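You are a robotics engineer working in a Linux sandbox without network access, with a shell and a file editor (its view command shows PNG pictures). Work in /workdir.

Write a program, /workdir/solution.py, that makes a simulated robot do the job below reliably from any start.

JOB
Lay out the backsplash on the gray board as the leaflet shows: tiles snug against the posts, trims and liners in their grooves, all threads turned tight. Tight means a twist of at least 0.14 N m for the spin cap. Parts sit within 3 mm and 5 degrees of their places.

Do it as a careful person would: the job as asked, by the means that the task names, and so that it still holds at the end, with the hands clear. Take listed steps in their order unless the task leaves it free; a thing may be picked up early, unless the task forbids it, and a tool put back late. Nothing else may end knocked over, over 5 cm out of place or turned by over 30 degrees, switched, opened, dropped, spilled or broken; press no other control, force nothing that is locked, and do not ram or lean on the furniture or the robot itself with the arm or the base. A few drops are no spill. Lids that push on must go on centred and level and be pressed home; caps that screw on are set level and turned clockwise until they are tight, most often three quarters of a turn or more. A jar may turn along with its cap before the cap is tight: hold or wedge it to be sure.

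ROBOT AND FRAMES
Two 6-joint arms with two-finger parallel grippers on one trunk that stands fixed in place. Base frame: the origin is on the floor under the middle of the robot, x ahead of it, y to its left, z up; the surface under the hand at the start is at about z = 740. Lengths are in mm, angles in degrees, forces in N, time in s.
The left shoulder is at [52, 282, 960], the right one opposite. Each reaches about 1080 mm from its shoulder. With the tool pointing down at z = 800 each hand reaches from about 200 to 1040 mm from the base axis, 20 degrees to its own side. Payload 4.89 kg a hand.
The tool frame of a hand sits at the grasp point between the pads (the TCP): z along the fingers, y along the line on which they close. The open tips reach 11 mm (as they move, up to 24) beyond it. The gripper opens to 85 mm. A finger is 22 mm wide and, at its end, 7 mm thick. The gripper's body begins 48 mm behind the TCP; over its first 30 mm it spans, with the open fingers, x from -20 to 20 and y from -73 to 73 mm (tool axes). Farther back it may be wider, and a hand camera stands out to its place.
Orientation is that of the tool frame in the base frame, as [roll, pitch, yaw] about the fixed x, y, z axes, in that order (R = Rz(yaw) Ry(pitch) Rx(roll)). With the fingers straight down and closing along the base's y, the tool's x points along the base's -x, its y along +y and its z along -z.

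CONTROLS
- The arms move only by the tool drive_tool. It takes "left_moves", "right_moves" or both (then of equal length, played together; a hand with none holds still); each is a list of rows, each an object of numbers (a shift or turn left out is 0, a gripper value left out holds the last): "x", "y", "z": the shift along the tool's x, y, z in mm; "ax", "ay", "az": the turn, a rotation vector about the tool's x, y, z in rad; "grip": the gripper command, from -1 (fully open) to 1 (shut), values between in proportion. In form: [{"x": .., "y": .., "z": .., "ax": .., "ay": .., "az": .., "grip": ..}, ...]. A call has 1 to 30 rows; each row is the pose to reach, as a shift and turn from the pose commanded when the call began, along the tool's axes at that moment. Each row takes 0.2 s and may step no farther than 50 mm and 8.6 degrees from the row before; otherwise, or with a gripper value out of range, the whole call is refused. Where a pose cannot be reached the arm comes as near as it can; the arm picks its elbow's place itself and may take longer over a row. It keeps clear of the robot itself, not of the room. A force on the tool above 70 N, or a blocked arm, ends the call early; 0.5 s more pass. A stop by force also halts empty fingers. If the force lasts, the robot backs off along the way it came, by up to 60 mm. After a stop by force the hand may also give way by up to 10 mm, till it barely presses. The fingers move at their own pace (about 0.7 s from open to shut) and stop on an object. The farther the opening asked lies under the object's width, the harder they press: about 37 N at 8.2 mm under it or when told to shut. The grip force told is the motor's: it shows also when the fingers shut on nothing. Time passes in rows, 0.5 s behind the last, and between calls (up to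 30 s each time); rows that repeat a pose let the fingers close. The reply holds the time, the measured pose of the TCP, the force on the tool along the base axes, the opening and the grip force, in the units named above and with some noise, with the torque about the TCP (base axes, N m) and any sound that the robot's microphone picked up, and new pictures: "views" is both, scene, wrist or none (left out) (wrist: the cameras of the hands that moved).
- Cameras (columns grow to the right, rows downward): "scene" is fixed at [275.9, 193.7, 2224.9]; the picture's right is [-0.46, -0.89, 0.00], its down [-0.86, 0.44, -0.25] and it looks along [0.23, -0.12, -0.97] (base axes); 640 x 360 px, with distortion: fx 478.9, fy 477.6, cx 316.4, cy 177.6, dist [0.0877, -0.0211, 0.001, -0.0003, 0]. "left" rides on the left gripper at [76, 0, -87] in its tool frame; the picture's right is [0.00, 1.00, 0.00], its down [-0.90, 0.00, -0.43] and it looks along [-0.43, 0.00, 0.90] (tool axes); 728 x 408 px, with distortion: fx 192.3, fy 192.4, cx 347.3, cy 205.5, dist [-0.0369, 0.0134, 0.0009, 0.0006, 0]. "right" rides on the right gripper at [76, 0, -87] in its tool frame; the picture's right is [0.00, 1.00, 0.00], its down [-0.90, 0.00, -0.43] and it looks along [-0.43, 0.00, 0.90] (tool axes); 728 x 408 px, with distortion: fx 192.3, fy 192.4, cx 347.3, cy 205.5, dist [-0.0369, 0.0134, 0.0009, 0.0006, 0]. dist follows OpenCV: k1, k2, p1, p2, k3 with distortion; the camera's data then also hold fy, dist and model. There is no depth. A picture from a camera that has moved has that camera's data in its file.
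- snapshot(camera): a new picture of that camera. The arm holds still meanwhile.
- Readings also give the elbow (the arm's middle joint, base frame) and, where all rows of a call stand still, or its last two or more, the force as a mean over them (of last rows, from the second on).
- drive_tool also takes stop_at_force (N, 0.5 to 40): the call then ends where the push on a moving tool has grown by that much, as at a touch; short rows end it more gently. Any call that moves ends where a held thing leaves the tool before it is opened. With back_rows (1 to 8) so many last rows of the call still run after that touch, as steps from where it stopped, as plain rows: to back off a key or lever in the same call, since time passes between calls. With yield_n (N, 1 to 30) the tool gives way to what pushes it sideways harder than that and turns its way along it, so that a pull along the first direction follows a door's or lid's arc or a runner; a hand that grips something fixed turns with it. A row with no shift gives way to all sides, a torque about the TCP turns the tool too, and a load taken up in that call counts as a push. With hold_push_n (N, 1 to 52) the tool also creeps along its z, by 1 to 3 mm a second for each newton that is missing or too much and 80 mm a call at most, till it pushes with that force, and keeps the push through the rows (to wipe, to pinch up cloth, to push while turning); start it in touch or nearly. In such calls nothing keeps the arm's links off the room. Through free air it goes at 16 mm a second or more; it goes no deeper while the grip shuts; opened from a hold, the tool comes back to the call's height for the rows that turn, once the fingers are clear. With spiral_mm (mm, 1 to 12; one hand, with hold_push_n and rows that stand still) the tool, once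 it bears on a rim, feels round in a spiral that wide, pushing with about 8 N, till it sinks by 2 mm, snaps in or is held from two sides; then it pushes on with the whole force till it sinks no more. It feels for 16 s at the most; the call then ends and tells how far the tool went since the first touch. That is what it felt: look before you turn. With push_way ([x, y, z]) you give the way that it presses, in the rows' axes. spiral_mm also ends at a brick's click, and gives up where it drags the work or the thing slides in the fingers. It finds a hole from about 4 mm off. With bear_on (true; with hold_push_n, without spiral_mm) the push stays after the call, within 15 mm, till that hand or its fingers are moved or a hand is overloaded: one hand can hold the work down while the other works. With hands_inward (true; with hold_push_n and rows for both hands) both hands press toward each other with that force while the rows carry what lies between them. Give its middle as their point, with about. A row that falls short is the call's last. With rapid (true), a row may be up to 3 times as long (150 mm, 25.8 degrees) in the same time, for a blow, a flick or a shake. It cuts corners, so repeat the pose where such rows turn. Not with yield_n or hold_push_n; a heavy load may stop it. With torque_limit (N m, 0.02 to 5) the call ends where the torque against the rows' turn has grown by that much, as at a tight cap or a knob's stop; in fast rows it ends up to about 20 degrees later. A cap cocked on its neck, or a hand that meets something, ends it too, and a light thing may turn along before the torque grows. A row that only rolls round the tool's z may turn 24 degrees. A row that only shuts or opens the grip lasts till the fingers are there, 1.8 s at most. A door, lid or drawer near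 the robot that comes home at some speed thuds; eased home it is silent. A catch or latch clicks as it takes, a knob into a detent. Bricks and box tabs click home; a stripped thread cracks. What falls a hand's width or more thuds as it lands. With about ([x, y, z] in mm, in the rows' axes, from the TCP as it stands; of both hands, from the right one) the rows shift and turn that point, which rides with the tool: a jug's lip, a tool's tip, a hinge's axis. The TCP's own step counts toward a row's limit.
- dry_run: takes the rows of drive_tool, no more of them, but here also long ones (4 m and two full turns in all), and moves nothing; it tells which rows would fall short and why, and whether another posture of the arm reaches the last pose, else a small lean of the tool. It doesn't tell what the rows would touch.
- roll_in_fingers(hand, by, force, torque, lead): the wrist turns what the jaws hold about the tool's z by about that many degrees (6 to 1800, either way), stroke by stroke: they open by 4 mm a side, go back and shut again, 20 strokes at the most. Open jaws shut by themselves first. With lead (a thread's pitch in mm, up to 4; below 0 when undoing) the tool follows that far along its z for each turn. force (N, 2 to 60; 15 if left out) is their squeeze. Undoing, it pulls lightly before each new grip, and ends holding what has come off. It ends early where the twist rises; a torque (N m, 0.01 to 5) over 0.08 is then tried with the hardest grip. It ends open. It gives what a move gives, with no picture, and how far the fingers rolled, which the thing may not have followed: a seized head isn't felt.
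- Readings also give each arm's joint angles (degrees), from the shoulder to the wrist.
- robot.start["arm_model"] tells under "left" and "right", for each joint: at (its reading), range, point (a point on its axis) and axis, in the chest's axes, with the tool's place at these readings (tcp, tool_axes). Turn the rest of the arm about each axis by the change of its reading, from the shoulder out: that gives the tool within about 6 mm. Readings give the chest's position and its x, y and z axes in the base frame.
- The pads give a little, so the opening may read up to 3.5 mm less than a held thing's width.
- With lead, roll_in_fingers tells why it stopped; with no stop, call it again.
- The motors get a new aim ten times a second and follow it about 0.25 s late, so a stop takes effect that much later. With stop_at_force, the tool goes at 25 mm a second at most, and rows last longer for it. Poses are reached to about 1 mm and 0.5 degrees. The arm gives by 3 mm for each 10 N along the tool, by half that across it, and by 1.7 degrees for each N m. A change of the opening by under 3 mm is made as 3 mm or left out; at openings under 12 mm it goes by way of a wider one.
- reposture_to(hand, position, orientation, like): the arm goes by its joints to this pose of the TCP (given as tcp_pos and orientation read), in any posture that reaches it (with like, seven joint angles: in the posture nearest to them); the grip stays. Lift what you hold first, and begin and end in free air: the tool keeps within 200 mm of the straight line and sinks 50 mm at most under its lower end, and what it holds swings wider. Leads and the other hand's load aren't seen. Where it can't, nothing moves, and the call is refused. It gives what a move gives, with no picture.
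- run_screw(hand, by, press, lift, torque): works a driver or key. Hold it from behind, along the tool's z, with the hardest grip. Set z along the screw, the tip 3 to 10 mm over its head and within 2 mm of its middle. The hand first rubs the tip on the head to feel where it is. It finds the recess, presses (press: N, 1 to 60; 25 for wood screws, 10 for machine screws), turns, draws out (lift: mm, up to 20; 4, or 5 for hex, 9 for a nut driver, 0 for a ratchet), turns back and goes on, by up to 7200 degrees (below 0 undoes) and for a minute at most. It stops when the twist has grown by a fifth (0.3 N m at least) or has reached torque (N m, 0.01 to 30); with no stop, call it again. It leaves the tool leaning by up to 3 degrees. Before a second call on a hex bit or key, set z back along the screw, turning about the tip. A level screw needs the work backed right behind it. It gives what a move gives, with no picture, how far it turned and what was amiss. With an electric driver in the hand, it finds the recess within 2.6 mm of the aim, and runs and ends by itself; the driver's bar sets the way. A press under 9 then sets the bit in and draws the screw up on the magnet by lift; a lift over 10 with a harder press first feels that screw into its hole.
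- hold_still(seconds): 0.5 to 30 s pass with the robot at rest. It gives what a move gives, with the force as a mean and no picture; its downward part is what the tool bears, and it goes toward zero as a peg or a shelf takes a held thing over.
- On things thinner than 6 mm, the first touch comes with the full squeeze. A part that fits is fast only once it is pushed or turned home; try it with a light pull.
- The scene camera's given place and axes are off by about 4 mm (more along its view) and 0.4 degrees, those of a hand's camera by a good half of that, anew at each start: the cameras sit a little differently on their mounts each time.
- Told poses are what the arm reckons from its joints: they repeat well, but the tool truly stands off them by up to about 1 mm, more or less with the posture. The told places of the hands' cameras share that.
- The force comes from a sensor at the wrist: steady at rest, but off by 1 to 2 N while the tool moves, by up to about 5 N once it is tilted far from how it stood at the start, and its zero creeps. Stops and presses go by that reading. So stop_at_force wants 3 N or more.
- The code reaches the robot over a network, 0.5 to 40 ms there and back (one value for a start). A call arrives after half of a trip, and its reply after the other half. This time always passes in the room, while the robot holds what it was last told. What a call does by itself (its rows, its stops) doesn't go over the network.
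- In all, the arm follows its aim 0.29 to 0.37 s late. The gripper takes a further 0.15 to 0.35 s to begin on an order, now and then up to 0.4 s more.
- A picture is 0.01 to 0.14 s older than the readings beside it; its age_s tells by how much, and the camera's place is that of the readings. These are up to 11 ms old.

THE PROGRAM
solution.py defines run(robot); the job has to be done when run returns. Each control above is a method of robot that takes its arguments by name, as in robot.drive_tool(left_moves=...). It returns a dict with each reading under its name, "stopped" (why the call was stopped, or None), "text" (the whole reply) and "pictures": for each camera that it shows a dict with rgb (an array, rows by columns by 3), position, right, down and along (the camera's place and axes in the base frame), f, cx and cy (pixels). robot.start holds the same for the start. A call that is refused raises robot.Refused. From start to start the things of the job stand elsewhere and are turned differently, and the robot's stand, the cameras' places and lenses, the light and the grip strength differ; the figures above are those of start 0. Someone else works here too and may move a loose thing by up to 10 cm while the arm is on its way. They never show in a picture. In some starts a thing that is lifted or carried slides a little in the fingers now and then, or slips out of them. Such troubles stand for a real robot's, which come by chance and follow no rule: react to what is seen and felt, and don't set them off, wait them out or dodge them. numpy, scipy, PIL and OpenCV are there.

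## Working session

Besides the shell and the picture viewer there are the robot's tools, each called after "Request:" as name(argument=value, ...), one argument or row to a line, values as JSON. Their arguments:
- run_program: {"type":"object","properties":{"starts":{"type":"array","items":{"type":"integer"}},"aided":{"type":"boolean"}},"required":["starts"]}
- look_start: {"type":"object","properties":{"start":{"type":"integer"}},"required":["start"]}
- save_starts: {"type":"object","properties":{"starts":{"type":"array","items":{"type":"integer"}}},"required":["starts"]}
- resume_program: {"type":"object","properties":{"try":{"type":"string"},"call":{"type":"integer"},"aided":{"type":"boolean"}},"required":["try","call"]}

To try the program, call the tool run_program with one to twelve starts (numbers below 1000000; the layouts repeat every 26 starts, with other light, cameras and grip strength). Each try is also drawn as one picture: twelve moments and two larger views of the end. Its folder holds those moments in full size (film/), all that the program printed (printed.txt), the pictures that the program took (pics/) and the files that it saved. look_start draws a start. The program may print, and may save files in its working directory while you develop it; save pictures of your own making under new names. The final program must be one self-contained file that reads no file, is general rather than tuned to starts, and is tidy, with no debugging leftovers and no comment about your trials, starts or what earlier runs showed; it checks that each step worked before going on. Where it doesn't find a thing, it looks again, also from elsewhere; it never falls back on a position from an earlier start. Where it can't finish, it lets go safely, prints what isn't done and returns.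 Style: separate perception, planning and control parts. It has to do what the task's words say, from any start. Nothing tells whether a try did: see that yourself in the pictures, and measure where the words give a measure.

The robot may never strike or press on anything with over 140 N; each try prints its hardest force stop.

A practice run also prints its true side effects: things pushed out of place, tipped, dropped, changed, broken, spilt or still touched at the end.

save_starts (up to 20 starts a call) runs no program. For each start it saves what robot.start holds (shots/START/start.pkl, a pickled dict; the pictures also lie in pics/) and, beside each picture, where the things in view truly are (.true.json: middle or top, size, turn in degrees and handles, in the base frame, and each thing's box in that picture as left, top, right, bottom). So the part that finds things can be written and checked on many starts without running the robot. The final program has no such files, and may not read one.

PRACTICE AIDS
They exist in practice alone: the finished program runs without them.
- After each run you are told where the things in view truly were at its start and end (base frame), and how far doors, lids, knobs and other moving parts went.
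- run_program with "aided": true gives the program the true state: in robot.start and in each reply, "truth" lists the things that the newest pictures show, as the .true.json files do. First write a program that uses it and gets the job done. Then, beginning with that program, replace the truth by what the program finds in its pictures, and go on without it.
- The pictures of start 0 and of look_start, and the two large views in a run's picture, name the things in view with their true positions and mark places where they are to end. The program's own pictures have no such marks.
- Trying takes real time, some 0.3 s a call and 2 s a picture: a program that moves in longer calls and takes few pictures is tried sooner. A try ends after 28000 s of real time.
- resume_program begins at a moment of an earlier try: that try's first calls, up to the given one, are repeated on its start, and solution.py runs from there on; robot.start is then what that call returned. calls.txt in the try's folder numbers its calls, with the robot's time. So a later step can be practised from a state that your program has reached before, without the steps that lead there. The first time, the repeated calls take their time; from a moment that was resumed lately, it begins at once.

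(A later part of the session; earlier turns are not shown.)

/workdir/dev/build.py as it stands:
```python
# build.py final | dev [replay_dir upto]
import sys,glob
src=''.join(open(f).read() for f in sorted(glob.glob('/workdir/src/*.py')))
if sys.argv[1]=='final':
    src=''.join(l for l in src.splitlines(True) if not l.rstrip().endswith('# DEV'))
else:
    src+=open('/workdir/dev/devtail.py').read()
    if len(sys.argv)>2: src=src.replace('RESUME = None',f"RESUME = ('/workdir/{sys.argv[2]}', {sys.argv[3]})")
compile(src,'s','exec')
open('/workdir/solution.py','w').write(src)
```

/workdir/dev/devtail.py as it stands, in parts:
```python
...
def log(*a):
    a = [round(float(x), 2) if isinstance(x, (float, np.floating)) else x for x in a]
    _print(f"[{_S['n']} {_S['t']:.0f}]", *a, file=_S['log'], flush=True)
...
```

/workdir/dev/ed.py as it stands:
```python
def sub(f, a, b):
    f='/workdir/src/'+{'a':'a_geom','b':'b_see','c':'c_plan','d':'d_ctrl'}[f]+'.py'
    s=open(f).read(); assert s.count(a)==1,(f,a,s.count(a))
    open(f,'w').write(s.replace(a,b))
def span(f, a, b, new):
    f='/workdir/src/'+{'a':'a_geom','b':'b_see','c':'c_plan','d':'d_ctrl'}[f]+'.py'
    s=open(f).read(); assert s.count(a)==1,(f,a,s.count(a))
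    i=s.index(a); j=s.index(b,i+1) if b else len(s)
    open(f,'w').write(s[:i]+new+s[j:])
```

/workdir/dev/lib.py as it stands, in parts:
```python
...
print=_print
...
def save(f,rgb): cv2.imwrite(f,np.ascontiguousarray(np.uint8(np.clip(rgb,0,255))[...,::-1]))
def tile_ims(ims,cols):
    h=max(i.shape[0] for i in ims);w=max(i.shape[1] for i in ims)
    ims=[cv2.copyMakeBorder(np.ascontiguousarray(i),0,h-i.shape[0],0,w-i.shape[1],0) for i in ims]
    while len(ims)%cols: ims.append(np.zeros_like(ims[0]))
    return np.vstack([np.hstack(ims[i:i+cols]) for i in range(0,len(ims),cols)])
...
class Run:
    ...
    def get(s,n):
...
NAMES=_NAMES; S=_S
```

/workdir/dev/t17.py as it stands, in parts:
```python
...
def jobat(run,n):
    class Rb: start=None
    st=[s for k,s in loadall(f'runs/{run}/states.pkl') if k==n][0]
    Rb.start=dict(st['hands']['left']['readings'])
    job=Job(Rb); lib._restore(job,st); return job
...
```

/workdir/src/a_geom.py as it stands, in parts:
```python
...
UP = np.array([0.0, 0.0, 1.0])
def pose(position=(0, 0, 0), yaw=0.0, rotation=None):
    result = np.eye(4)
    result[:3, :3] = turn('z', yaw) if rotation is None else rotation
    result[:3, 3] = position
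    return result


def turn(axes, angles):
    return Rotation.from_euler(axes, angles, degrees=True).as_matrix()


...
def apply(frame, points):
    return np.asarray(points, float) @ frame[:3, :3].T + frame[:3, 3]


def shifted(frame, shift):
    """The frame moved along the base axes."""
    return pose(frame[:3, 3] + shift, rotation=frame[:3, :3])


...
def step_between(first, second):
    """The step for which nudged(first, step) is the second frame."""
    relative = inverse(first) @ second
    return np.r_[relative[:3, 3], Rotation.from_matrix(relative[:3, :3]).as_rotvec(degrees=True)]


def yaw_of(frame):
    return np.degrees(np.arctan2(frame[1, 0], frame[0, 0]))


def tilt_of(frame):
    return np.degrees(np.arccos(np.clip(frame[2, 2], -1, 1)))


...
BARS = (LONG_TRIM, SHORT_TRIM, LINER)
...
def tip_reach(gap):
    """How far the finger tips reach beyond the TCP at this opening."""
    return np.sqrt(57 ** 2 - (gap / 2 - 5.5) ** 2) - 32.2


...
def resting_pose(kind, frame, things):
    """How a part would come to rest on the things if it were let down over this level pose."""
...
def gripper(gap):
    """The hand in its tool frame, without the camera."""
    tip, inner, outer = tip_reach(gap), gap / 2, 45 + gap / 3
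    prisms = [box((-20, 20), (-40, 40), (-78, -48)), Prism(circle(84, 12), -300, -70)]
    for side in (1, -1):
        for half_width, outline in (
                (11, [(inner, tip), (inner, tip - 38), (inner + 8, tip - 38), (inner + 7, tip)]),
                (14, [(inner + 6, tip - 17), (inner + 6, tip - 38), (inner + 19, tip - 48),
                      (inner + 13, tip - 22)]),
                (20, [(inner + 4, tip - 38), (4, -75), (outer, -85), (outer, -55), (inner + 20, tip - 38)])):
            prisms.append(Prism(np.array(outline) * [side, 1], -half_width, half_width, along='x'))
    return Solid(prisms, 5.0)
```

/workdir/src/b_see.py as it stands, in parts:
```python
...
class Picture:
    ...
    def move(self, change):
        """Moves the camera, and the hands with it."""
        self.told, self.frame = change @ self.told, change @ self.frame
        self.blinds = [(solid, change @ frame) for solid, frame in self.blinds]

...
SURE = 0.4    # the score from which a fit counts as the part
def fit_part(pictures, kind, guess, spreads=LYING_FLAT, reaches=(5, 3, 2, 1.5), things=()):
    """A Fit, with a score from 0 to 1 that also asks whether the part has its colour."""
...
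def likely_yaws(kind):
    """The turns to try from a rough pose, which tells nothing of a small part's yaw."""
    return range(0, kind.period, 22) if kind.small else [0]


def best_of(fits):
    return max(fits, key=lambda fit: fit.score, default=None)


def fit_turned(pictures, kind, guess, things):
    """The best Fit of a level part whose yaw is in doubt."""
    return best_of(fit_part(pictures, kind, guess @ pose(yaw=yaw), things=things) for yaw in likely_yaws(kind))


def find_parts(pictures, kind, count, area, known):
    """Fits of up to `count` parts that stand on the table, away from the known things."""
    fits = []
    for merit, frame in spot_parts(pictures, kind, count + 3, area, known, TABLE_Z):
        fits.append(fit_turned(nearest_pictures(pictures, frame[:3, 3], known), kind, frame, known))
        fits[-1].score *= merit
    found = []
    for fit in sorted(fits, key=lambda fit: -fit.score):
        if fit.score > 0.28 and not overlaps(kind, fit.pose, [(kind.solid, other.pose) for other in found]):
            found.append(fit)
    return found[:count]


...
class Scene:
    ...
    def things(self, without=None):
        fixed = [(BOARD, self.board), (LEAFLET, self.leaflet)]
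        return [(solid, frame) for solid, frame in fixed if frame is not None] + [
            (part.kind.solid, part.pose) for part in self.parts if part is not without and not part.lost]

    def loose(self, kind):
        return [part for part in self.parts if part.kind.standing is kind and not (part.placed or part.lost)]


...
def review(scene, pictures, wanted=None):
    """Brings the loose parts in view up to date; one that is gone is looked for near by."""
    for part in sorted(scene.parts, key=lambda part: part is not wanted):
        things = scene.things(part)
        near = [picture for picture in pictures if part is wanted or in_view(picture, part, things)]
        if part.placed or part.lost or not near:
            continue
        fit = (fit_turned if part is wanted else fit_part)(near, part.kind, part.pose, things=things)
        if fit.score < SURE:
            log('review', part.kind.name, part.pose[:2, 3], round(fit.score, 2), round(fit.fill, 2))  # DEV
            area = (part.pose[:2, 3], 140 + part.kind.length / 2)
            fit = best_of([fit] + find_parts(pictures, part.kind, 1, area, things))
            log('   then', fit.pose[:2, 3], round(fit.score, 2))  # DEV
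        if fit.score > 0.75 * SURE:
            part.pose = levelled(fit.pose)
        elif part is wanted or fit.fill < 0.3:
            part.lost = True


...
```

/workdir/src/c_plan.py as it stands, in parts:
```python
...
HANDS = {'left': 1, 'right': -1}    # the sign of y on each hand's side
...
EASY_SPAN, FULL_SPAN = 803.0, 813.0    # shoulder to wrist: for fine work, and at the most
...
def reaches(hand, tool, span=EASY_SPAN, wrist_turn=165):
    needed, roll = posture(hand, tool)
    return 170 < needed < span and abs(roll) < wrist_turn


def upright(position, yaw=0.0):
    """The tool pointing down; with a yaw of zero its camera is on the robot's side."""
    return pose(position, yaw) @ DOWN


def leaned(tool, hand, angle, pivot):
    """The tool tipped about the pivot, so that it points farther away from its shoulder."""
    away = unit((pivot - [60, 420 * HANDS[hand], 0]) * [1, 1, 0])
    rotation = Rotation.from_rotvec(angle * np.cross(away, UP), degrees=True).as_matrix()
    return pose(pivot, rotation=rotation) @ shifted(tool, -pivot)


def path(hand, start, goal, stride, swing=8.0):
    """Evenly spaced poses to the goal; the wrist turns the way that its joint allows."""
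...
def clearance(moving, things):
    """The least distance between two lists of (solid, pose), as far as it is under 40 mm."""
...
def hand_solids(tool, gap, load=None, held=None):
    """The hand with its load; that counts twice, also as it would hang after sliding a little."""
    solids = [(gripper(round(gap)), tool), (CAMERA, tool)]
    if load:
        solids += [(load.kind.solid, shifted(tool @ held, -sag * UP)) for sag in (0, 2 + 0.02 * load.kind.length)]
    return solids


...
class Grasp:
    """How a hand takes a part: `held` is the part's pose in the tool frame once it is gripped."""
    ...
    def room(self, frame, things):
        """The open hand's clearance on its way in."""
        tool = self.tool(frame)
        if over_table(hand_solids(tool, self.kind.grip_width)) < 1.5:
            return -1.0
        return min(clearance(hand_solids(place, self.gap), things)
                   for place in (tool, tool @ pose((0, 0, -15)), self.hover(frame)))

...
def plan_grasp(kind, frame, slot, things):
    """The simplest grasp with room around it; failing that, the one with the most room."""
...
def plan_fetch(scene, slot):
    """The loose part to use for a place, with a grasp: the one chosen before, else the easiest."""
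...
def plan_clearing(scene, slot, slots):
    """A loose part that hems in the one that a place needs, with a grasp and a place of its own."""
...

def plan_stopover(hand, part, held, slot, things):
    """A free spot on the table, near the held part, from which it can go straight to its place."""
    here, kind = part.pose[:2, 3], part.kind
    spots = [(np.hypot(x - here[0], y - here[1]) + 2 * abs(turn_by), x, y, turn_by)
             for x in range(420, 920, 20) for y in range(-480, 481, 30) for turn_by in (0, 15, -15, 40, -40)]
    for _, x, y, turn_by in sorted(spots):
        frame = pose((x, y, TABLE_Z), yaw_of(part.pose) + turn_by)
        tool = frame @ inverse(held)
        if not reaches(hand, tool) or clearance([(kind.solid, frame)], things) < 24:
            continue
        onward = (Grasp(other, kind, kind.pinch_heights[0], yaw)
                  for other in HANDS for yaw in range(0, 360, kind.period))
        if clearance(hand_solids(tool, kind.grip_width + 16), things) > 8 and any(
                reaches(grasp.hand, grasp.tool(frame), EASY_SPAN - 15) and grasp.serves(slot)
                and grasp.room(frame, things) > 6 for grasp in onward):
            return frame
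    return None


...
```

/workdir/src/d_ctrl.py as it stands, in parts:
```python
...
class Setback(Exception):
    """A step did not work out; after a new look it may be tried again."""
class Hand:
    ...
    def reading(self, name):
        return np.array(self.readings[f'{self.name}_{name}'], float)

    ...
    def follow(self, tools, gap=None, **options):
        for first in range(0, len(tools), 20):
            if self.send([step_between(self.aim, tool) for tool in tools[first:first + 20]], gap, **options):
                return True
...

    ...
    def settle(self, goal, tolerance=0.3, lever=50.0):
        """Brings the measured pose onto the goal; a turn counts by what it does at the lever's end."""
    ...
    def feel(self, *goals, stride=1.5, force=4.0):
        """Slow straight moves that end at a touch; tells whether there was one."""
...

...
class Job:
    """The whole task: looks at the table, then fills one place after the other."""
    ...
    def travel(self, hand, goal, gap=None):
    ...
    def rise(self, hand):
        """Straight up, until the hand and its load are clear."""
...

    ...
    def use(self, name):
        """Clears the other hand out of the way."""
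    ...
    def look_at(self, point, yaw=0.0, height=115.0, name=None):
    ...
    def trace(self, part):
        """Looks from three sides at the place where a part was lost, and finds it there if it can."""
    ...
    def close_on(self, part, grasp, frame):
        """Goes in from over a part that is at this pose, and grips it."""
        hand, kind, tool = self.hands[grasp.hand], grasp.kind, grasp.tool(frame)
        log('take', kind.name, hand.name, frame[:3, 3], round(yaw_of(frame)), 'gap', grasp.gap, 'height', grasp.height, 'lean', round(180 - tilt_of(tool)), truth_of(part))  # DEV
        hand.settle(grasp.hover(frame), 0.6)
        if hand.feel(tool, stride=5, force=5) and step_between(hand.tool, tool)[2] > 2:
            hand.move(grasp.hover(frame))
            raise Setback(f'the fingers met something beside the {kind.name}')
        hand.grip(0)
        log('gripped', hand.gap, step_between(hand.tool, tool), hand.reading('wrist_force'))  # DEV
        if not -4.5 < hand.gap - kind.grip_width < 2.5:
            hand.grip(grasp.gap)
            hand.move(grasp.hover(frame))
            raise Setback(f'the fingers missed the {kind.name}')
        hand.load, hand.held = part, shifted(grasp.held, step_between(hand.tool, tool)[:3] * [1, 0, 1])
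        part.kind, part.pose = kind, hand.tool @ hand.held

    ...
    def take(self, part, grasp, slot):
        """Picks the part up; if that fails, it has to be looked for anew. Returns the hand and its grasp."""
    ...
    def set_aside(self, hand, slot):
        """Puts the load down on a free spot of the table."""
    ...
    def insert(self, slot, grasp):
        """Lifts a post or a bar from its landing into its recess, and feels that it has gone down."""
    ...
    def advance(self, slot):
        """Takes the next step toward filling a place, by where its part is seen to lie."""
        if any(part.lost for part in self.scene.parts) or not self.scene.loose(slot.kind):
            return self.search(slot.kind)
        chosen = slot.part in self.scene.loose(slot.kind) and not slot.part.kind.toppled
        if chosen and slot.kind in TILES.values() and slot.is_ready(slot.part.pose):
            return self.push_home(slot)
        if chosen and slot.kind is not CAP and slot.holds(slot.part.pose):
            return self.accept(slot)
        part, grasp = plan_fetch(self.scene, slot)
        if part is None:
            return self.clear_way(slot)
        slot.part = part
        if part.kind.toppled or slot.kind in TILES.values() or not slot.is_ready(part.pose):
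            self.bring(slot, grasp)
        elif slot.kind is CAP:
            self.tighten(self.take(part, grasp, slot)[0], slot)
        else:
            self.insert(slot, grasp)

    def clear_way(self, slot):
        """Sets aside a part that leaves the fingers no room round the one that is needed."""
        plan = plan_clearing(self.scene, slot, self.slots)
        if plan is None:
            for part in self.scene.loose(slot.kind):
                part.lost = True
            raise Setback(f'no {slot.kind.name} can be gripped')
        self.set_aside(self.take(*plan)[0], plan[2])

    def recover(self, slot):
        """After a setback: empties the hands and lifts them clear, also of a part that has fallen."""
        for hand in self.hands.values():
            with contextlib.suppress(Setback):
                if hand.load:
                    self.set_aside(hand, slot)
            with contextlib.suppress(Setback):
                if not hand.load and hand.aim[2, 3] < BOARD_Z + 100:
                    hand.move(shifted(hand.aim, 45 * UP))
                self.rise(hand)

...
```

```bash
cd /workdir && cat dev/lib.py dev/t17.py dev/t19.py dev/ed.py; awk -F'[][ ]' '($2>=745 && $2<=775)' runs/024_start53/log.txt | cut -c1-230
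```

```text
import glob,pickle,sys,time,json
for f in sorted(glob.glob('/workdir/src/*.py'))+['/workdir/dev/devtail.py']: exec(compile(open(f).read(),f,'exec'))
print=_print
def toolof(r,h): return pose(r[h+'_tcp_pos'],rotation=turn('xyz',r[h+'_orientation']))
def tool_from_cam(d):
    cam=pose(d['position'],rotation=np.c_[d['right'],d['down'],d['along']])
    a=np.arctan2(0.43,0.903)
    m=pose([76,0,-87],rotation=np.c_[[0,1,0],[-np.cos(a),0,-np.sin(a)],[-np.sin(a),0,np.cos(a)]])
    return cam@inverse(m)
def picof(r,mount=np.zeros(6),h=None,gap=85):
    h=h or list(r['pictures'])[0]
    d=r['pictures'][h];t=tool_from_cam(d)
    p=Picture(d,np.eye(4),mount,[(gripper(gap),t)]);p.tool=t
    return p
def snap(d,n,**k):
    r=pickle.load(open(f'{d}/snap_{n}.pkl','rb')); return picof(r,**k),r
def save(f,rgb): cv2.imwrite(f,np.ascontiguousarray(np.uint8(np.clip(rgb,0,255))[...,::-1]))
def tile_ims(ims,cols):
    h=max(i.shape[0] for i in ims);w=max(i.shape[1] for i in ims)
    ims=[cv2.copyMakeBorder(np.ascontiguousarray(i),0,h-i.shape[0],0,w-i.shape[1],0) for i in ims]
    while len(ims)%cols: ims.append(np.zeros_like(ims[0]))
    return np.vstack([np.hstack(ims[i:i+cols]) for i in range(0,len(ims),cols)])
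KINDS=_KINDS
def loadall(f):
    out=[]
    with open(f,'rb') as h:
        try:
            while True: out.append(pickle.load(h))
        except EOFError: pass
    return out
class Run:
    def __init__(s,d):
        s.d=d if '/' in d else glob.glob(f'/workdir/runs/{d}*')[0]; s.rec=loadall(s.d+'/record.pkl'); s.looks={l['n']:l for l in loadall(s.d+'/looks.pkl')}
    def get(s,n):
        l=s.looks[n]; r=s.rec[n][2]; d=r['pictures'][l['hand']]; d=dict(d,rgb=cv2.imdecode(d['rgb'],1))
        p=Picture(d,np.eye(4),np.zeros(6),[(gripper(g),t) for g,t in l['hands']]); p.frame,p.told=l['frame'],l['told']
        p.tool,p.held,p.truth,p.caller,p.n,p.gap=l['tool'],l['held'],r.get('truth',[]),l['caller'],n,l['gap']
        sc=Scene(); sc.board,sc.leaflet=l['board'],l['leaflet']; p.load=None
        for k,f,sl,lost,held in l['parts']:
            q=Part(KINDS[k],f); q.placed,q.lost=bool(sl),lost; sc.parts.append(q)
            if held: p.load=q
        _S['truth']=p.truth
        return p,sc
def overlay(p,kind,frame,things=(),reach=3,scale=4,pad=25,extra=None):
    e=outline_edges(p,kind.skin,kind.colour,frame,reach,things)
    px=p.project(apply(frame,kind.solid.corners)); lo=np.clip(px.min(0)-pad,0,p.size-30).astype(int); hi=np.clip(px.max(0)+pad,30,p.size).astype(int)
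    src=p.rgb if extra is None else np.dstack([extra]*3)
    im=cv2.resize(np.uint8(np.clip(src[lo[1]:hi[1],lo[0]:hi[0]],0,255)),None,fx=scale,fy=scale,interpolation=cv2.INTER_CUBIC)
    T=lambda q:tuple(np.int32((q-lo+0.5)*scale).tolist())
    for m,f,st in zip(p.project(apply(frame,e.points)),e.pixels,e.strength):
        cv2.circle(im,T(m),1,(0,255,0),-1)
        if st>0: cv2.circle(im,T(f),1,(255,0,255),-1)
    return np.ascontiguousarray(im[::-1,::-1])
NAMES=_NAMES; S=_S
from lib import *
import lib
def jobat(run,n):
    class Rb: start=None
    st=[s for k,s in loadall(f'runs/{run}/states.pkl') if k==n][0]
    Rb.start=dict(st['hands']['left']['readings'])
    job=Job(Rb); lib._restore(job,st); return job
if __name__=='__main__':
    job=jobat('018_start22',881); slot=job.slots[-1]
    part,g=plan_fetch(job.scene,slot); h=job.hands[g.hand]
    print(g.hand,g.gap,g.height,g.square,part.pose[:3,3],yaw_of(part.pose),h.aim[:3,3],yaw_of(h.aim@DOWN),posture(h.name,h.aim))
    t=g.tool(part.pose); print(t[:3,3],yaw_of(t@DOWN),tilt_of(t),posture(g.hand,t))
    v=plan_view(g.hand,part.pose[:3,3],yaw_of(t@DOWN),150,job.scene.things()); print(v[:3,3],yaw_of(v@DOWN),tilt_of(v),posture(g.hand,v))
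    hv=shifted(g.hover(part.pose),4*UP); print(hv[:3,3],posture(g.hand,hv),job.scene.leaflet[:3,3],yaw_of(job.scene.leaflet))
    for gap in (85,g.gap):
        print(gap,[round(clearance(hand_solids(x,gap),job.scene.things()),1) for x in [v]+path(g.hand,v,hv,20)], [round(clearance(hand_solids(x,gap),job.scene.things()[1:2]),1) for x in [v]+path(g.hand,v,hv,20)])
    for r in (0,10,22,36,55): 
        x=shifted(hv,UP*(r+v[2,3]-hv[2,3])); print(r,posture(g.hand,x),clearance(hand_solids(x,85),job.scene.things()))
from lib import *
R=Run(sys.argv[1])
for k in range(int(sys.argv[2]),int(sys.argv[3])+1):
    name,kw,r=R.rec[k]
    h=kw.get('camera') or ('left' if 'left_moves' in kw else 'right')
    if name=='snapshot': print(k,name); continue
    rows=kw.get(h+'_moves',[])
    print(k,name,h,len(rows),'grip' ,rows and rows[0].get('grip'),{a:b for a,b in kw.items() if 'moves' not in a},r[h+'_tcp_pos'],r[h+'_orientation'],'gap',r[h+'_finger_gap'],r[h+'_wrist_force'],r['stopped'],r['time_s'])
def sub(f, a, b):
    f='/workdir/src/'+{'a':'a_geom','b':'b_see','c':'c_plan','d':'d_ctrl'}[f]+'.py'
    s=open(f).read(); assert s.count(a)==1,(f,a,s.count(a))
    open(f,'w').write(s.replace(a,b))
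def span(f, a, b, new):
    f='/workdir/src/'+{'a':'a_geom','b':'b_see','c':'c_plan','d':'d_ctrl'}[f]+'.py'
    s=open(f).read(); assert s.count(a)==1,(f,a,s.count(a))
    i=s.index(a); j=s.index(b,i+1) if b else len(s)
    open(f,'w').write(s[:i]+new+s[j:])
[750 1218] lowered [ 0.27 -0.57  0.12 -0.53  0.22  0.05] [-0.6 -1.   0.7] [ 0.11 -0.07  0.01]
[754 1222] align [-0.38  0.14  0.02] 1.0 217
[754 1222] inspect 1.0 [-0.62  0.37 -0.42  0.51  0.33  0.17] T[ 1.4 -0.9  0.7] y-0.2 t0
[754 1222] == long trim
[756 1225] align [ 0.93 -0.24 -0.01] 0.97 200
[759 1230] align [-0.42 -0.    0.1 ] 1.0 127
[759 1230] confirm 1.0 [-0.   -0.66 -0.08]
[759 1230] take long trim right [802.37 -55.91 740.  ] 89 gap 34.0 height 14.0 lean 0 T[  1.6 -10.1   0. ] y-0.4 t0
[762 1235] gripped 12.0 [ 0.61  0.08 -0.07  0.1  -0.    0.02] [-0.8 -1.4  0.6]
[772 1249] lowered [-0.55  0.06 -0.27 -0.3   0.    0.16] [-2.5 -1.2  4.3] [-0.08 -0.13  0.02]
[775 1252] == long trim
```

```bash
cd /workdir && cat > dev/t32.py <<'E'
from lib import *
import lib
def new_fit(pictures, kind, guess, things):
    fit = fit_part(pictures, kind, guess, things=things)
    first=fit
    if fit.ends < 0.7:
        slid = [fit_part(pictures, kind, fit.pose @ pose((x,0,0)), things=things) for x in range(-108, 109, 6)]
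        fit = max(slid, key=lambda other: other.score * (1+other.ends))
    return first,fit
for d in sorted(glob.glob('runs/024*')):
    R=Run(d); out=[]
    for n,l in R.looks.items():
        if l['caller']!=['look_at','look_over']: continue
        nxt=R.looks.get(min([k for k in R.looks if k>n],default=0))
        if not nxt or nxt['caller'][0]!='approach': continue
        p,sc=R.get(n)
        tool=nxt['tool']
        part=min(sc.parts,key=lambda q:np.linalg.norm(q.pose[:2,3]-tool[:2,3]))
        if part.kind.standing not in BARS: continue
        t0=time.time(); a,b=new_fit([p],part.kind,part.pose,sc.things(part))
        def err(f):
            mid=apply(f.pose,[0,0,part.kind.height/2]); c=[t for t in p.truth if NAMES.get(t['name']) is part.kind.standing]
            if not c: return 99
            t=min(c,key=lambda t:np.linalg.norm(t['centre']-mid)); return round(float((t['centre']-mid)@f.pose[:3,0]),1)
        out.append(f"{part.kind.name[:2]} {a.ends:.2f} {err(a)}"+('' if a is b else f" ->{b.ends:.2f} {err(b)} ({n},{time.time()-t0:.1f}s)"))
    print(d[-7:],' | '.join(out))
E
cd dev && cd .. && python3 dev/t32.py
```

```text
start43 sh 0.91 -0.7 | sh 1.00 -0.7 | sh 0.99 0.7 | sh 1.00 0.0 | sh 1.00 0.2 | lo 0.53 -1.8 ->0.54 -1.9 (858,1.9s) | lo 0.56 -1.7 ->0.56 -1.7 (879,1.9s) | li 0.82 -1.7 | li 1.00 -0.1 | li 0.83 -0.9 | li 0.94 -0.6 | li 1.00 -0.2
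start45 sh 0.68 1.3 ->0.68 1.3 (629,1.3s) | sh 0.98 0.2 | sh 0.98 2.1 | sh 0.99 1.6 | sh 0.94 0.4 | lo 0.54 -0.4 ->0.55 -0.3 (732,1.9s) | lo 0.57 -0.5 ->0.57 -0.4 (755,1.8s) | li 0.97 0.9 | li 1.00 1.0 | li 1.00 0.6 | li 1.00 0.4
start46 sh 0.98 2.6 | sh 1.00 1.2 | sh 0.91 1.9 | sh 0.74 1.2 | sh 1.00 2.2 | lo 0.52 -0.6 ->0.52 -0.7 (760,1.9s) | lo 0.52 -1.0 ->0.52 -1.1 (783,1.9s) | li 0.63 0.8 ->0.66 0.8 (808,1.4s) | li 0.70 1.2 ->0.70 1.2 (829,1.4s) | li 0.99 0.0 | li 1.00 0.1
start47 sh 0.99 0.6 | sh 1.00 -0.6 | sh 0.98 -0.7 | sh 0.99 -0.6 | sh 0.85 -0.4 | lo 0.59 -0.3 ->0.60 -0.2 (751,1.8s) | lo 0.49 -0.2 ->0.52 -1.1 (772,1.9s) | lo 0.60 0.5 ->0.60 0.4 (799,1.9s) | lo 0.56 0.9 ->0.56 0.8 (830,1.8s) | li 0.91 0.8 | li 1.00 -0.4 | li 0.69 0.2 ->0.69 0.2 (890,1.5s) | li 1.00 -0.3 | li 1.00 -0.1 | li 0.59 0.1 ->0.60 0.1 (961,1.4s) | li 0.89 -0.1
start48 sh 0.93 1.1 | sh 1.00 0.8 | sh 0.85 0.0 | sh 0.92 1.9 | sh 0.78 1.3 | sh 0.89 0.0 | lo 0.53 -0.6 ->0.53 -0.6 (770,1.8s) | lo 0.54 -1.2 ->0.54 -1.3 (792,1.9s) | li 0.99 -0.0 | li 1.00 0.8 | li 0.93 0.6 | li 0.95 0.0 | li 0.88 0.1
start49 sh 0.99 -2.4 | sh 0.97 0.2 | sh 0.97 0.2 | sh 0.99 -0.3 | sh 0.94 -0.3 | lo 0.64 -1.1 ->0.78 -0.8 (734,1.9s) | lo 0.57 -1.9 ->0.57 -1.9 (756,1.8s) | li 0.98 -1.0 | li 0.99 -0.9 | li 0.98 -0.6 | li 1.00 -1.0
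start50 sh 0.98 0.8 | sh 1.00 0.2 | sh 0.98 -0.7 | sh 0.96 -0.0 | sh 0.90 2.2 | lo 0.81 -0.1 | lo 0.59 -1.1 ->0.59 -1.1 (792,2.0s) | li 0.93 -0.7 | li 0.95 -1.0 | li 0.88 -1.6 | li 1.00 -0.1
start51 sh 1.00 0.1 | sh 0.99 -0.1 | sh 0.94 -1.4 | sh 0.94 3.6
start52 sh 0.99 0.5 | sh 0.90 -0.3 | sh 1.00 -0.8 | sh 1.00 -0.0 | sh 0.96 -1.6 | lo 0.23 6.9 ->0.56 -1.7 (767,2.0s) | lo 0.64 -1.4 ->0.66 -1.6 (790,1.9s) | li 1.00 -1.5 | li 1.00 -1.3 | li 1.00 -1.2 | li 0.96 -1.6
start53 sh 0.99 -1.4 | sh 0.99 -1.6 | sh 0.98 -0.6 | sh 0.83 -1.7 | lo 0.30 -11.0 ->0.56 -1.4 (756,2.0s) | lo 0.31 -7.7 ->0.57 -0.9 (777,2.0s) | lo 0.23 -5.8 ->0.56 -0.7 (817,2.0s) | lo 0.57 -1.7 ->0.57 -1.6 (858,2.0s) | li 0.99 0.8 | li 1.00 0.8 | li 0.87 0.6 | li 1.00 0.2
start54 sh 0.62 0.1 ->0.62 0.1 (684,1.4s) | sh 0.99 -0.1 | sh 0.99 1.3 | sh 0.99 0.6 | sh 0.95 -0.0 | sh 0.98 -1.1 | lo 0.94 0.6 | lo 0.56 -1.1 ->0.56 -1.1 (843,2.0s) | li 0.99 0.2 | li 1.00 0.4 | li 1.00 0.3 | li 0.83 0.2 | li 0.95 0.5
start55 sh 0.99 -1.2 | sh 0.94 -1.3 | sh 0.90 -0.8 | sh 0.82 -0.3 | lo 0.64 -0.9 ->0.68 -0.8 (702,2.0s) | lo 0.57 -1.0 ->0.57 -0.9 (726,1.9s) | li 0.74 -0.4 | li 0.99 -0.1 | li 0.86 -0.9 | li 1.00 0.0
```

```bash
cd /workdir && cp -r src old/src_v3 && cat > /tmp/e.py <<'E'
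import sys; sys.path.insert(0,'/workdir/dev')
from ed import *
span('b','def fit_turned(','def find_parts(','''def fit_roughly(pictures, kind, guess, things):
    """The best Fit of a level part from a rough pose. A bar's sides don't tell where it ends."""
    fit = best_of(fit_part(pictures, kind, guess @ pose(yaw=yaw), things=things) for yaw in likely_yaws(kind))
    if kind.standing in BARS and fit.score > 0.75 * SURE and fit.ends < 0.7:
        steps = int(min(kind.length / 2, 110) / 6)
        slid = [fit_part(pictures, kind, fit.pose @ pose((6 * step, 0, 0)), things=things)
                for step in range(-steps, steps + 1)]
        fit = max(slid, key=lambda other: other.score * (1 + other.ends))
    return fit


''')
sub('b','fits.append(fit_turned(','fits.append(fit_roughly(')
sub('b','(fit_turned if part is wanted','(fit_roughly if part is wanted')
sub('c','''def plan_stopover(''','''def plan_drag(scene, slot):
    """How to slide a flat part to where the fingers get round it: the part, a hand, its pose on top, the shift."""
    for part, distance, angle in itertools.product(scene.loose(slot.kind), (15, 30, 50, 80, 120), range(0, 360, 30)):
        kind, things, shift = part.kind, scene.things(part), distance * turn('z', angle)[:, 0]
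        if kind.height > kind.width or kind.small:
            continue
        goal = shifted(part.pose, shift)
        rooms = [clearance([(kind.solid, shifted(part.pose, share * shift + 4 * UP))], things)
                 for share in np.linspace(0, 1, 9)]
        grasps = [Grasp(hand, kind, 2, yaw) for hand in HANDS for yaw in (0, 180)]
        if min(rooms) < min(rooms[0], 3) - 0.2 or tilt_of(resting_pose(kind, goal, things)) > 2 or not any(
                reaches(grasp.hand, grasp.tool(goal), EASY_SPAN - 10) and grasp.room(goal, things) > 5
                for grasp in grasps):
            continue
        top = apply(part.pose, (0, 0, kind.height))
        for lean, hand in itertools.product(range(0, 46, 5), sorted(HANDS, key=lambda hand: -HANDS[hand] * top[1])):
            tool = leaned(upright(top), hand, lean, top)
            tips = apply(tool, gripper(0).corners)
            tool = shifted(tool, top - tips[tips[:, 2] < tips[:, 2].min() + 1].mean(0))
            if all(reaches(hand, place) and clearance(hand_solids(place, 0), things) > 3
                   for place in path(hand, shifted(tool, -0.1 * shift), shifted(tool, shift), 10)):
                return part, hand, tool, shift
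    return None


def plan_stopover(''')
span('d','    def clear_way(','    def recover(','''    def drag(self, part, name, tool, shift):
        """Presses the shut fingers lightly on a flat part and slides it along."""
        hand = self.use(name)
        self.travel(hand, shifted(tool, 30 * UP), 0)
        part.lost = True
        if hand.feel(shifted(tool, -4 * UP), stride=3):
            hand.follow(path(name, hand.aim, shifted(hand.aim, shift), 6),
                        hold_push_n=7, push_way=(-UP @ tool[:3, :3]).tolist())
            log('dragged', shift, hand.tool[:3, 3] - tool[:3, 3], hand.reading('wrist_force'))  # DEV
            part.pose = shifted(part.pose, shift)
        hand.move(shifted(hand.aim, 35 * UP))

    def free_part(self, slot):
        """For a part that cannot be gripped: sets aside what hems it in, or slides it into the open."""
        if plan := plan_clearing(self.scene, slot, self.slots):
            self.set_aside(self.take(*plan)[0], plan[2])
        elif plan := plan_drag(self.scene, slot):
            self.drag(*plan)
        else:
            for part in self.scene.loose(slot.kind):
                part.lost = True
            raise Setback(f'no {slot.kind.name} can be gripped')

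''')
sub('d','return self.clear_way(slot)','return self.free_part(slot)')
E
python3 /tmp/e.py && cat > dev/t33.py <<'E'
from t17 import *
job=jobat('024_start51',783); slot=[s for s in job.slots if not s.done][0]
t0=time.time(); r=plan_drag(job.scene,slot); print(time.time()-t0, r and (r[1],r[2][:3,3],tilt_of(r[2]),r[3]))
job=jobat('024_start43',279); slot=[s for s in job.slots if not s.done][0]
part,g=plan_fetch(job.scene,slot); print(part.pose[:3,3],g.gap,g.height,g.room(part.pose,job.scene.things(part)))
for p in job.scene.loose(slot.kind):
    g=plan_grasp(p.kind,p.pose,slot,job.scene.things(p)); print(p.pose[:3,3],g and (g.gap,g.room(p.pose,job.scene.things(p))))
t0=time.time(); r=plan_drag(job.scene,slot); print(time.time()-t0, r and (r[0].pose[:3,3],r[1],r[2][:3,3],tilt_of(r[2]),r[3]))
E
python3 dev/t33.py; python3 dev/t19.py 024_start43 284 290;python3 dev/t19.py 024_start43 397 402; python3 --version
```

```text
1.1837446689605713 ('right', array([1075.6 , -352.08,  778.73]), np.float64(150.0), array([-120.,    0.,    0.]))
[ 535.14 -204.65  740.  ] 58 2.0 3.246893454771289
[ 535.14 -204.65  740.  ] (58, np.float64(3.246893454771289))
[ 668.03 -325.98  740.  ] (72, 40.0)
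0.32114577293395996 (array([ 535.14, -204.65,  740.  ]), 'right', array([ 535.14, -204.65,  776.53]), np.float64(180.0), array([-12.99,   7.5 ,   0.  ]))
284 snapshot
285 drive_tool right 2 grip None {} [534.4, -206.0, 791.5] [-179.8, 0.0, -86.0] gap 57.9 [-0.5, -0.7, 0.4] None 460.0
286 drive_tool right 6 grip None {'stop_at_force': 5} [534.8, -205.7, 765.2] [-179.8, 0.0, -86.0] gap 57.9 [-0.9, -0.2, 2.4] stopped in row 6 (right hand): the force on the tool changed by as much as was asked; the commanded pose now lies on the row's line, as far along as the tool got 462.2
287 drive_tool right 2 grip None {} [535.0, -206.4, 791.0] [179.7, 0.2, -86.0] gap 57.9 [-0.5, -0.1, 0.3] None 463.2
288 drive_tool left 2 grip None {} [449.0, 598.5, 1000.8] [179.9, 0.1, -179.8] gap 85.1 [0.0, 0.2, 0.0] None 464.3
289 drive_tool right 2 grip None {} [534.5, -206.8, 836.0] [179.7, 0.2, -86.0] gap 57.9 [-0.2, -0.3, -0.4] None 465.3
290 drive_tool right 2 grip None {} [534.4, -206.8, 835.9] [179.7, 0.2, -86.0] gap 57.9 [-0.6, -0.1, -0.5] None 466.4
397 snapshot
398 drive_tool right 2 grip None {} [534.0, -195.9, 789.9] [-179.8, -0.2, -85.9] gap 57.9 [-1.3, -0.4, 2.0] None 729.9
399 drive_tool right 2 grip None {} [533.9, -196.6, 791.0] [179.9, 0.2, -85.9] gap 57.9 [-0.2, -0.1, 1.5] None 730.9
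400 drive_tool right 6 grip None {'stop_at_force': 5} [533.2, -196.5, 763.6] [180.0, 0.2, -85.9] gap 57.9 [-1.5, 0.1, 2.5] None 732.8
401 drive_tool right 1 grip 1.0 {} [533.2, -196.5, 763.9] [179.7, 0.0, -85.9] gap 49.9 [0.1, -1.0, 3.9] None 734.7
402 drive_tool right 2 grip None {} [534.0, -196.2, 787.2] [179.8, 0.0, -85.9] gap 49.9 [-0.7, -0.1, -1.0] None 735.8
Python 3.13.15
```

```bash
cd /workdir && cat > dev/t34.py <<'E'
from lib import *
R=Run('024_start43')
a,_=R.get(281); b,_=R.get(284)
save('/tmp/a.png',tile_ims([a.rgb[::-1,::-1],b.rgb[::-1,::-1]],1))
for n in (286,311,333,355,377,400): print(R.rec[n][2]['right_tcp_pos'],R.rec[n][2]['right_wrist_force'],R.rec[n][2]['right_wrist_torque'],R.rec[n-1][2]['right_wrist_force'],R.rec[n-1][2]['right_wrist_torque'])
E
python3 dev/t34.py; grep -h "gripped" runs/024*/log.txt | awk '{print $4}' | sort -n | uniq -c | head -0; grep -h -A1 "take .* tile" runs/024*/log.txt | grep gripped | sed 's/\[ */[/g' | awk '{print $7}' | sort -n | awk '{a[NR]=$1} END{print NR,a[1],a[int(NR/10)],a[int(NR/2)],a[int(NR*.9)],a[NR]}'; grep -h "touch" runs/024_start43/log.txt
```

```text
[534.8, -205.7, 765.2] [-0.9, -0.2, 2.4] [0.07, -0.07, -0.01] [-0.5, -0.7, 0.4] [0.13, -0.06, -0.01]
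[534.8, -207.0, 765.6] [-1.3, 0.0, 2.2] [0.01, -0.12, -0.02] [-0.5, -0.3, 0.7] [0.07, -0.04, -0.02]
[535.3, -205.9, 765.4] [-1.7, -0.5, 2.1] [0.08, -0.21, -0.04] [-0.7, -0.3, 0.8] [0.07, -0.07, -0.02]
[534.1, -206.0, 765.3] [-1.5, -0.4, 1.7] [0.07, -0.18, -0.02] [-0.8, -0.5, 1.4] [0.09, -0.11, -0.02]
[535.3, -206.1, 765.4] [-1.5, 0.1, 1.9] [-0.02, -0.15, -0.03] [-0.7, -0.2, 1.1] [0.04, -0.06, -0.02]
[533.2, -196.5, 763.6] [-1.5, 0.1, 2.5] [-0.03, -0.07, -0.04] [-0.2, -0.1, 1.5] [0.03, 0.0, -0.02]
99 -0.71 -0.53 0.08 0.58 1.31
[17 23] touch left -0.15 [-0.3  0.5  1.3]
[32 54] touch right -0.45 [-0.3  0.3  0.7]
```

View /tmp/a.png

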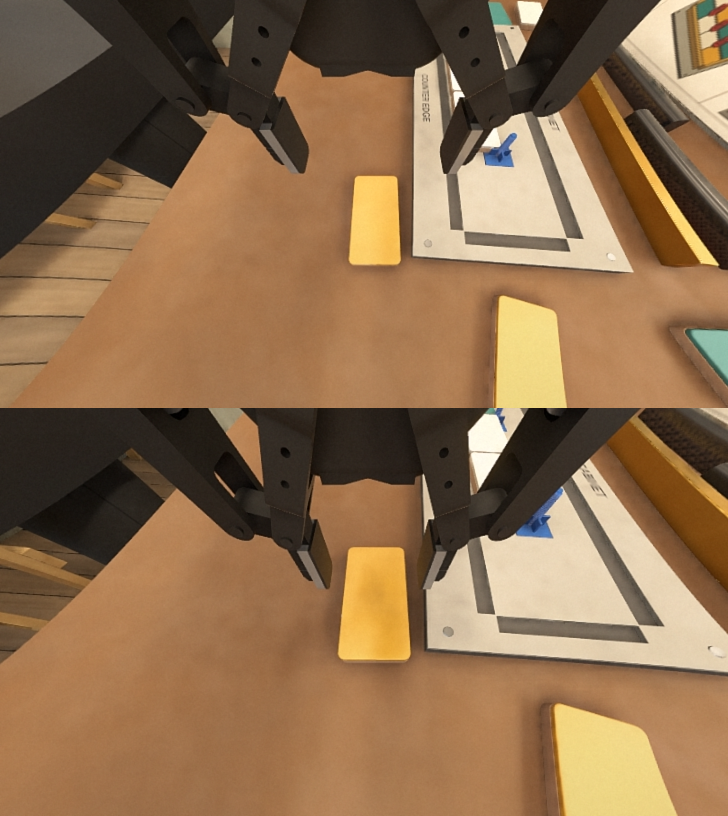

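```bash
cd /workdir && cat > dev/hook.py <<'E'
def _work(job):
    hand=job.use('right'); b=job.scene.board
    job.look_at(apply(b,(-105,-60,0)),90,115,'right')
    for gap in (58,):
      for c in (-1,0.5,1.5,2.5,3.5,4.5,6):
        t=upright(apply(b,(-105-c-7-gap/2,-60,-12+1+tip_reach(gap))),yaw_of(b)+90)
        job.travel(hand,shifted(t,30*UP),gap) if c<0 else hand.move(shifted(t,22*UP))
        hand.settle(shifted(t,18*UP))
        touched=hand.feel(t,stride=1,force=3)
        log('probe',gap,c,touched,'tip over table',hand.tool[2,3]-tip_reach(gap)-740,hand.tool[:2,3]-t[:2,3],hand.reading('wrist_force'))
        hand.move(shifted(hand.aim,22*UP))
    job.rise(hand)
    slot=[s for s in job.slots if not s.done][0]
    plan=plan_drag(job.scene,slot); part=plan[0]
    log('before',part.pose[:3,3],yaw_of(part.pose),plan[3])
    job.drag(*plan)
    job.trace(part)
    plan=(part,'right',upright(apply(part.pose,(0,0,12+tip_reach(0)))),np.array([-40.,-50,0]))
    job.drag(*plan)
    job.trace(part)
Job.work=_work
E
python3 dev/build.py dev runs/024_start43 279
```

```text
(no output)
```

Request:
resume_program(
  try="024_start43",
  call=279,
  aided=true,
)

```text
start 43: the program ran to its end; ended at 550 s after 67 calls; force stops 0; side effects: none; picture: runs/025_start43/film.png
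truly, at the start (base frame, mm): leveling post middle [660.0, 411.0, 758.0], turned -72.0 degrees; leveling post middle [733.0, 467.0, 758.0], turned -35.0 degrees; leveling post middle [875.0, 401.0, 758.0], turned -157.0 degrees; teal glazed tile middle [666.0, 299.0, 746.0], turned 88.0 degrees; white glazed tile middle [754.0, -371.0, 746.0], turned -91.0 degrees; white glazed tile middle [528.0, 254.0, 746.0], turned 29.0 degrees; yellow glazed tile middle [668.0, -327.0, 746.0], turned -102.0 degrees; white glazed tile middle [826.0, 286.0, 746.0], turned -98.0 degrees; yellow glazed tile middle [535.0, -206.0, 746.0], turned -86.0 degrees; teal glazed tile middle [747.0, 277.0, 746.0], turned -87.0 degrees; teal glazed tile middle [855.0, -304.0, 746.0], turned 8.0 degrees; brass edge trim middle [845.0, -30.0, 752.0], turned -93.0 degrees; pencil liner middle [922.0, 53.0, 752.0], turned 89.0 degrees; short end trim middle [910.0, 314.0, 752.0], turned -126.0 degrees; pencil liner middle [885.0, -130.0, 752.0], turned -90.0 degrees; short end trim middle [1073.0, -326.0, 752.0], turned 15.0 degrees
truly, at the end (base frame, mm): leveling post middle [680.0, 93.0, 767.0], turned -90.0 degrees; leveling post middle [680.0, -113.0, 767.0], turned -90.0 degrees; leveling post middle [680.0, -10.0, 767.0], turned 180.0 degrees; teal glazed tile middle [654.0, 144.0, 758.0], turned -90.0 degrees; white glazed tile middle [654.0, -61.0, 758.0], turned 90.0 degrees; white glazed tile middle [654.0, 42.0, 758.0], turned -90.0 degrees; yellow glazed tile middle [668.0, -327.0, 746.0], turned -102.0 degrees; white glazed tile middle [826.0, 286.0, 746.0], turned -98.0 degrees; yellow glazed tile middle [491.0, -238.0, 746.0], turned -72.0 degrees; teal glazed tile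 middle [747.0, 277.0, 746.0], turned -87.0 degrees; teal glazed tile middle [855.0, -304.0, 746.0], turned 8.0 degrees; brass edge trim middle [845.0, -30.0, 752.0], turned -93.0 degrees; pencil liner middle [922.0, 53.0, 752.0], turned 89.0 degrees; short end trim middle [910.0, 314.0, 752.0], turned -126.0 degrees; pencil liner middle [885.0, -130.0, 752.0], turned -90.0 degrees; short end trim middle [1073.0, -326.0, 752.0], turned 15.0 degrees
[67] Not done: front tile 4 (yellow), back tile 1 (white), back tile 2 (yellow), back tile 3 (teal), back tile 4 (teal), left spin cap, middle spin cap, right spin cap, left short trim, right short trim, long trim, left liner, right liner
```

```bash
cd /workdir && cat $(ls -d runs/* | tail -1)/log.txt | cut -c1-200
```

```text
[2 438] align [ 0.17  0.24 -0.07] 1.0 271
[8 447] probe 58 -1 True tip over table 6.71 [-0.65  0.51] [-2.   0.3  1.6]
[14 456] probe 58 0.5 True tip over table 6.31 [0.55 0.21] [-0.7 -0.4  1.1]
[21 467] probe 58 1.5 True tip over table 6.51 [-0.75  0.2 ] [-0.1 -0.3  1.3]
[25 473] probe 58 2.5 True tip over table 6.31 [0.15 0.4 ] [-1.3 -0.4  1.9]
[30 481] probe 58 3.5 True tip over table 6.11 [0.25 0.5 ] [-0.5 -0.6  1. ]
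[37 492] probe 58 4.5 True tip over table 6.11 [0.55 1.1 ] [-0.2 -0.5  0.7]
[41 499] probe 58 6 True tip over table 2.21 [-0.25  0.29] [-1.1  0.1  1. ]
[43 501] before [ 535.14 -204.65  740.  ] 94.25 [-12.99   7.5    0.  ]
[47 510] dragged [-12.99   7.5    0.  ] [-11.58   6.57  -0.29] [ 1.7 -2.1  9.2]
[54 520] traced yellow tile  (98, array([ 524.65, -199.24,  739.58]), 0, np.float64(1.0)) T[ 0.4 -0.8  0. ] y0.1 t0
[57 532] dragged [-40. -50.   0.] [-39.63 -49.31  -0.49] [1.6 2.7 6.6]
[64 542] traced yellow tile  (108, array([ 490.75, -237.32,  739.24]), 0, np.float64(1.0)) T[ 0.4 -0.6  0. ] y0.3 t0
[67 550] !! Not done: front tile 4 (yellow), back tile 1 (white), back tile 2 (yellow), back tile 3 (teal), back tile 4 (teal), left spin cap, middle spin cap, right spin cap, left short trim, right s
```

```bash
cd /workdir && cat > dev/hook.py <<'E'
def _work(job):
    hand=job.use('right'); b=job.scene.board
    job.look_at(apply(b,(-60,-51,0)),90,115,'right')
    gap=58
    def probe(name,t,first):
        job.travel(hand,shifted(t,35*UP),gap) if first else hand.move(shifted(t,22*UP))
        hand.settle(shifted(t,18*UP))
        touched=hand.feel(shifted(t,-3*UP),stride=1,force=3)
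        log('probe',name,touched,'tip over floor',hand.tool[2,3]-t[2,3]+1,hand.tool[:2,3]-t[:2,3],hand.reading('wrist_force'))
        hand.move(shifted(hand.aim,24*UP))
    for c in (1,3,6):
        probe(f'tile {c}',upright(apply(b,(-52-c-7-gap/2,-51,1+tip_reach(gap))),yaw_of(b)+90),c==1)
    for c in (1,3,6,9):
        probe(f'board front {c}',upright(apply(b,(-105-c-7-gap/2,60,-12+1+tip_reach(gap))),yaw_of(b)+90),c==1)
    for c in (1,3,6):
        probe(f'board end {c}',upright(apply(b,(-75,-235-c-7-gap/2,-12+1+tip_reach(gap))),yaw_of(b)),c==1)
    job.rise(hand)
Job.work=_work
E
python3 dev/build.py dev runs/024_start43 279
```

```text
(no output)
```

Request:
resume_program(
  try="024_start43",
  call=279,
  aided=true,
)

```text
start 43: the program ran to its end; ended at 547 s after 72 calls; force stops 0; side effects: none; picture: runs/026_start43/film.png
truly, at the start (base frame, mm): leveling post middle [660.0, 411.0, 758.0], turned -72.0 degrees; leveling post middle [733.0, 467.0, 758.0], turned -35.0 degrees; leveling post middle [875.0, 401.0, 758.0], turned -157.0 degrees; teal glazed tile middle [666.0, 299.0, 746.0], turned 88.0 degrees; white glazed tile middle [754.0, -371.0, 746.0], turned -91.0 degrees; white glazed tile middle [528.0, 254.0, 746.0], turned 29.0 degrees; yellow glazed tile middle [668.0, -327.0, 746.0], turned -102.0 degrees; white glazed tile middle [826.0, 286.0, 746.0], turned -98.0 degrees; yellow glazed tile middle [535.0, -206.0, 746.0], turned -86.0 degrees; teal glazed tile middle [747.0, 277.0, 746.0], turned -87.0 degrees; teal glazed tile middle [855.0, -304.0, 746.0], turned 8.0 degrees; brass edge trim middle [845.0, -30.0, 752.0], turned -93.0 degrees; pencil liner middle [922.0, 53.0, 752.0], turned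 89.0 degrees; short end trim middle [910.0, 314.0, 752.0], turned -126.0 degrees; pencil liner middle [885.0, -130.0, 752.0], turned -90.0 degrees; short end trim middle [1073.0, -326.0, 752.0], turned 15.0 degrees
truly, at the end (base frame, mm): leveling post middle [680.0, 93.0, 767.0], turned -90.0 degrees; leveling post middle [680.0, -113.0, 767.0], turned -90.0 degrees; leveling post middle [680.0, -10.0, 767.0], turned 180.0 degrees; teal glazed tile middle [654.0, 144.0, 758.0], turned -90.0 degrees; white glazed tile middle [654.0, -61.0, 758.0], turned 90.0 degrees; white glazed tile middle [654.0, 42.0, 758.0], turned -90.0 degrees; yellow glazed tile middle [668.0, -327.0, 746.0], turned -102.0 degrees; white glazed tile middle [826.0, 286.0, 746.0], turned -98.0 degrees; yellow glazed tile middle [535.0, -206.0, 746.0], turned -86.0 degrees; teal glazed tile middle [747.0, 277.0, 746.0], turned -87.0 degrees; teal glazed tile middle [855.0, -304.0, 746.0], turned 8.0 degrees; brass edge trim middle [845.0, -30.0, 752.0], turned -93.0 degrees; pencil liner middle [922.0, 53.0, 752.0], turned 89.0 degrees; short end trim middle [910.0, 314.0, 752.0], turned -126.0 degrees; pencil liner middle [885.0, -130.0, 752.0], turned -90.0 degrees; short end trim middle [1073.0, -326.0, 752.0], turned 15.0 degrees
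[72] Not done: front tile 4 (yellow), back tile 1 (white), back tile 2 (yellow), back tile 3 (teal), back tile 4 (teal), left spin cap, middle spin cap, right spin cap, left short trim, right short trim, long trim, left liner, right liner
```

```bash
cd /workdir && cat $(ls -d runs/* | tail -1)/log.txt | cut -c1-200
```

```text
[2 438] align [ 0.18  0.16 -0.03] 1.0 255
[8 448] probe tile 1 True tip over floor 5.89 [-0.01  0.19] [-0.8  0.   1.4]
[15 458] probe tile 3 True tip over floor 5.99 [-0.11  0.18] [-0.8  0.1  1.4]
[23 470] probe tile 6 False tip over floor -2.01 [-0.01 -0.22] [-0.6 -0.2  0.9]
[30 480] probe board front 1 True tip over floor 6.39 [0.45 0.27] [-0.6  0.   1.6]
[34 487] probe board front 3 True tip over floor 5.89 [-0.65 -0.03] [-0.7  0.1  1.5]
[41 498] probe board front 6 True tip over floor 2.79 [-0.05  0.36] [-1.   0.5  1.6]
[48 508] probe board front 9 True tip over floor 0.09 [ 0.05 -0.34] [-1.3 -0.1  1.2]
[56 522] probe board end 1 True tip over floor 6.09 [-0.14 -0.48] [-1.2 -0.9  2.1]
[63 532] probe board end 3 True tip over floor 6.29 [-0.23  0.12] [-0.7 -0.5  1.8]
[67 540] probe board end 6 True tip over floor 1.29 [ 0.37 -0.38] [-0.5 -0.5  1.5]
[72 547] !! Not done: front tile 4 (yellow), back tile 1 (white), back tile 2 (yellow), back tile 3 (teal), back tile 4 (teal), left spin cap, middle spin cap, right spin cap, left short trim, right s
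```

```bash
cd /workdir && rm -f dev/hook.py && cat > /tmp/e.py <<'E'
import sys; sys.path.insert(0,'/workdir/dev')
from ed import *
sub('a','''                (14, [(inner + 6, tip - 17), (inner + 6, tip - 38), (inner + 19, tip - 48),
                      (inner + 13, tip - 22)]),''','''                (14, [(inner + 6, tip - 10), (inner + 6, tip - 38), (inner + 19, tip - 48), (inner + 13, tip - 10)]),''')
sub('d','''        if hand.feel(tool, stride=5, force=5) and step_between(hand.tool, tool)[2] > 2:
''','''        leeway = np.clip(kind.height - grasp.height - 6, 2, 4)    # stopping this high still gives a good hold
        if hand.feel(tool, stride=5, force=5) and step_between(hand.tool, tool)[2] > leeway:
''')
E
python3 /tmp/e.py; python3 dev/t33.py; python3 dev/build.py dev runs/024_start51 783
```

```text
1.338651418685913 ('right', array([1075.6 , -352.08,  778.73]), np.float64(150.0), array([-120.,    0.,    0.]))
[ 535.14 -204.65  740.  ] 58 6.0 3.352120183124221
[ 535.14 -204.65  740.  ] (58, np.float64(3.352120183124221))
[ 668.03 -325.98  740.  ] (72, 40.0)
0.35407280921936035 (array([ 535.14, -204.65,  740.  ]), 'right', array([ 535.14, -204.65,  776.53]), np.float64(180.0), array([-12.99,   7.5 ,   0.  ]))
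```

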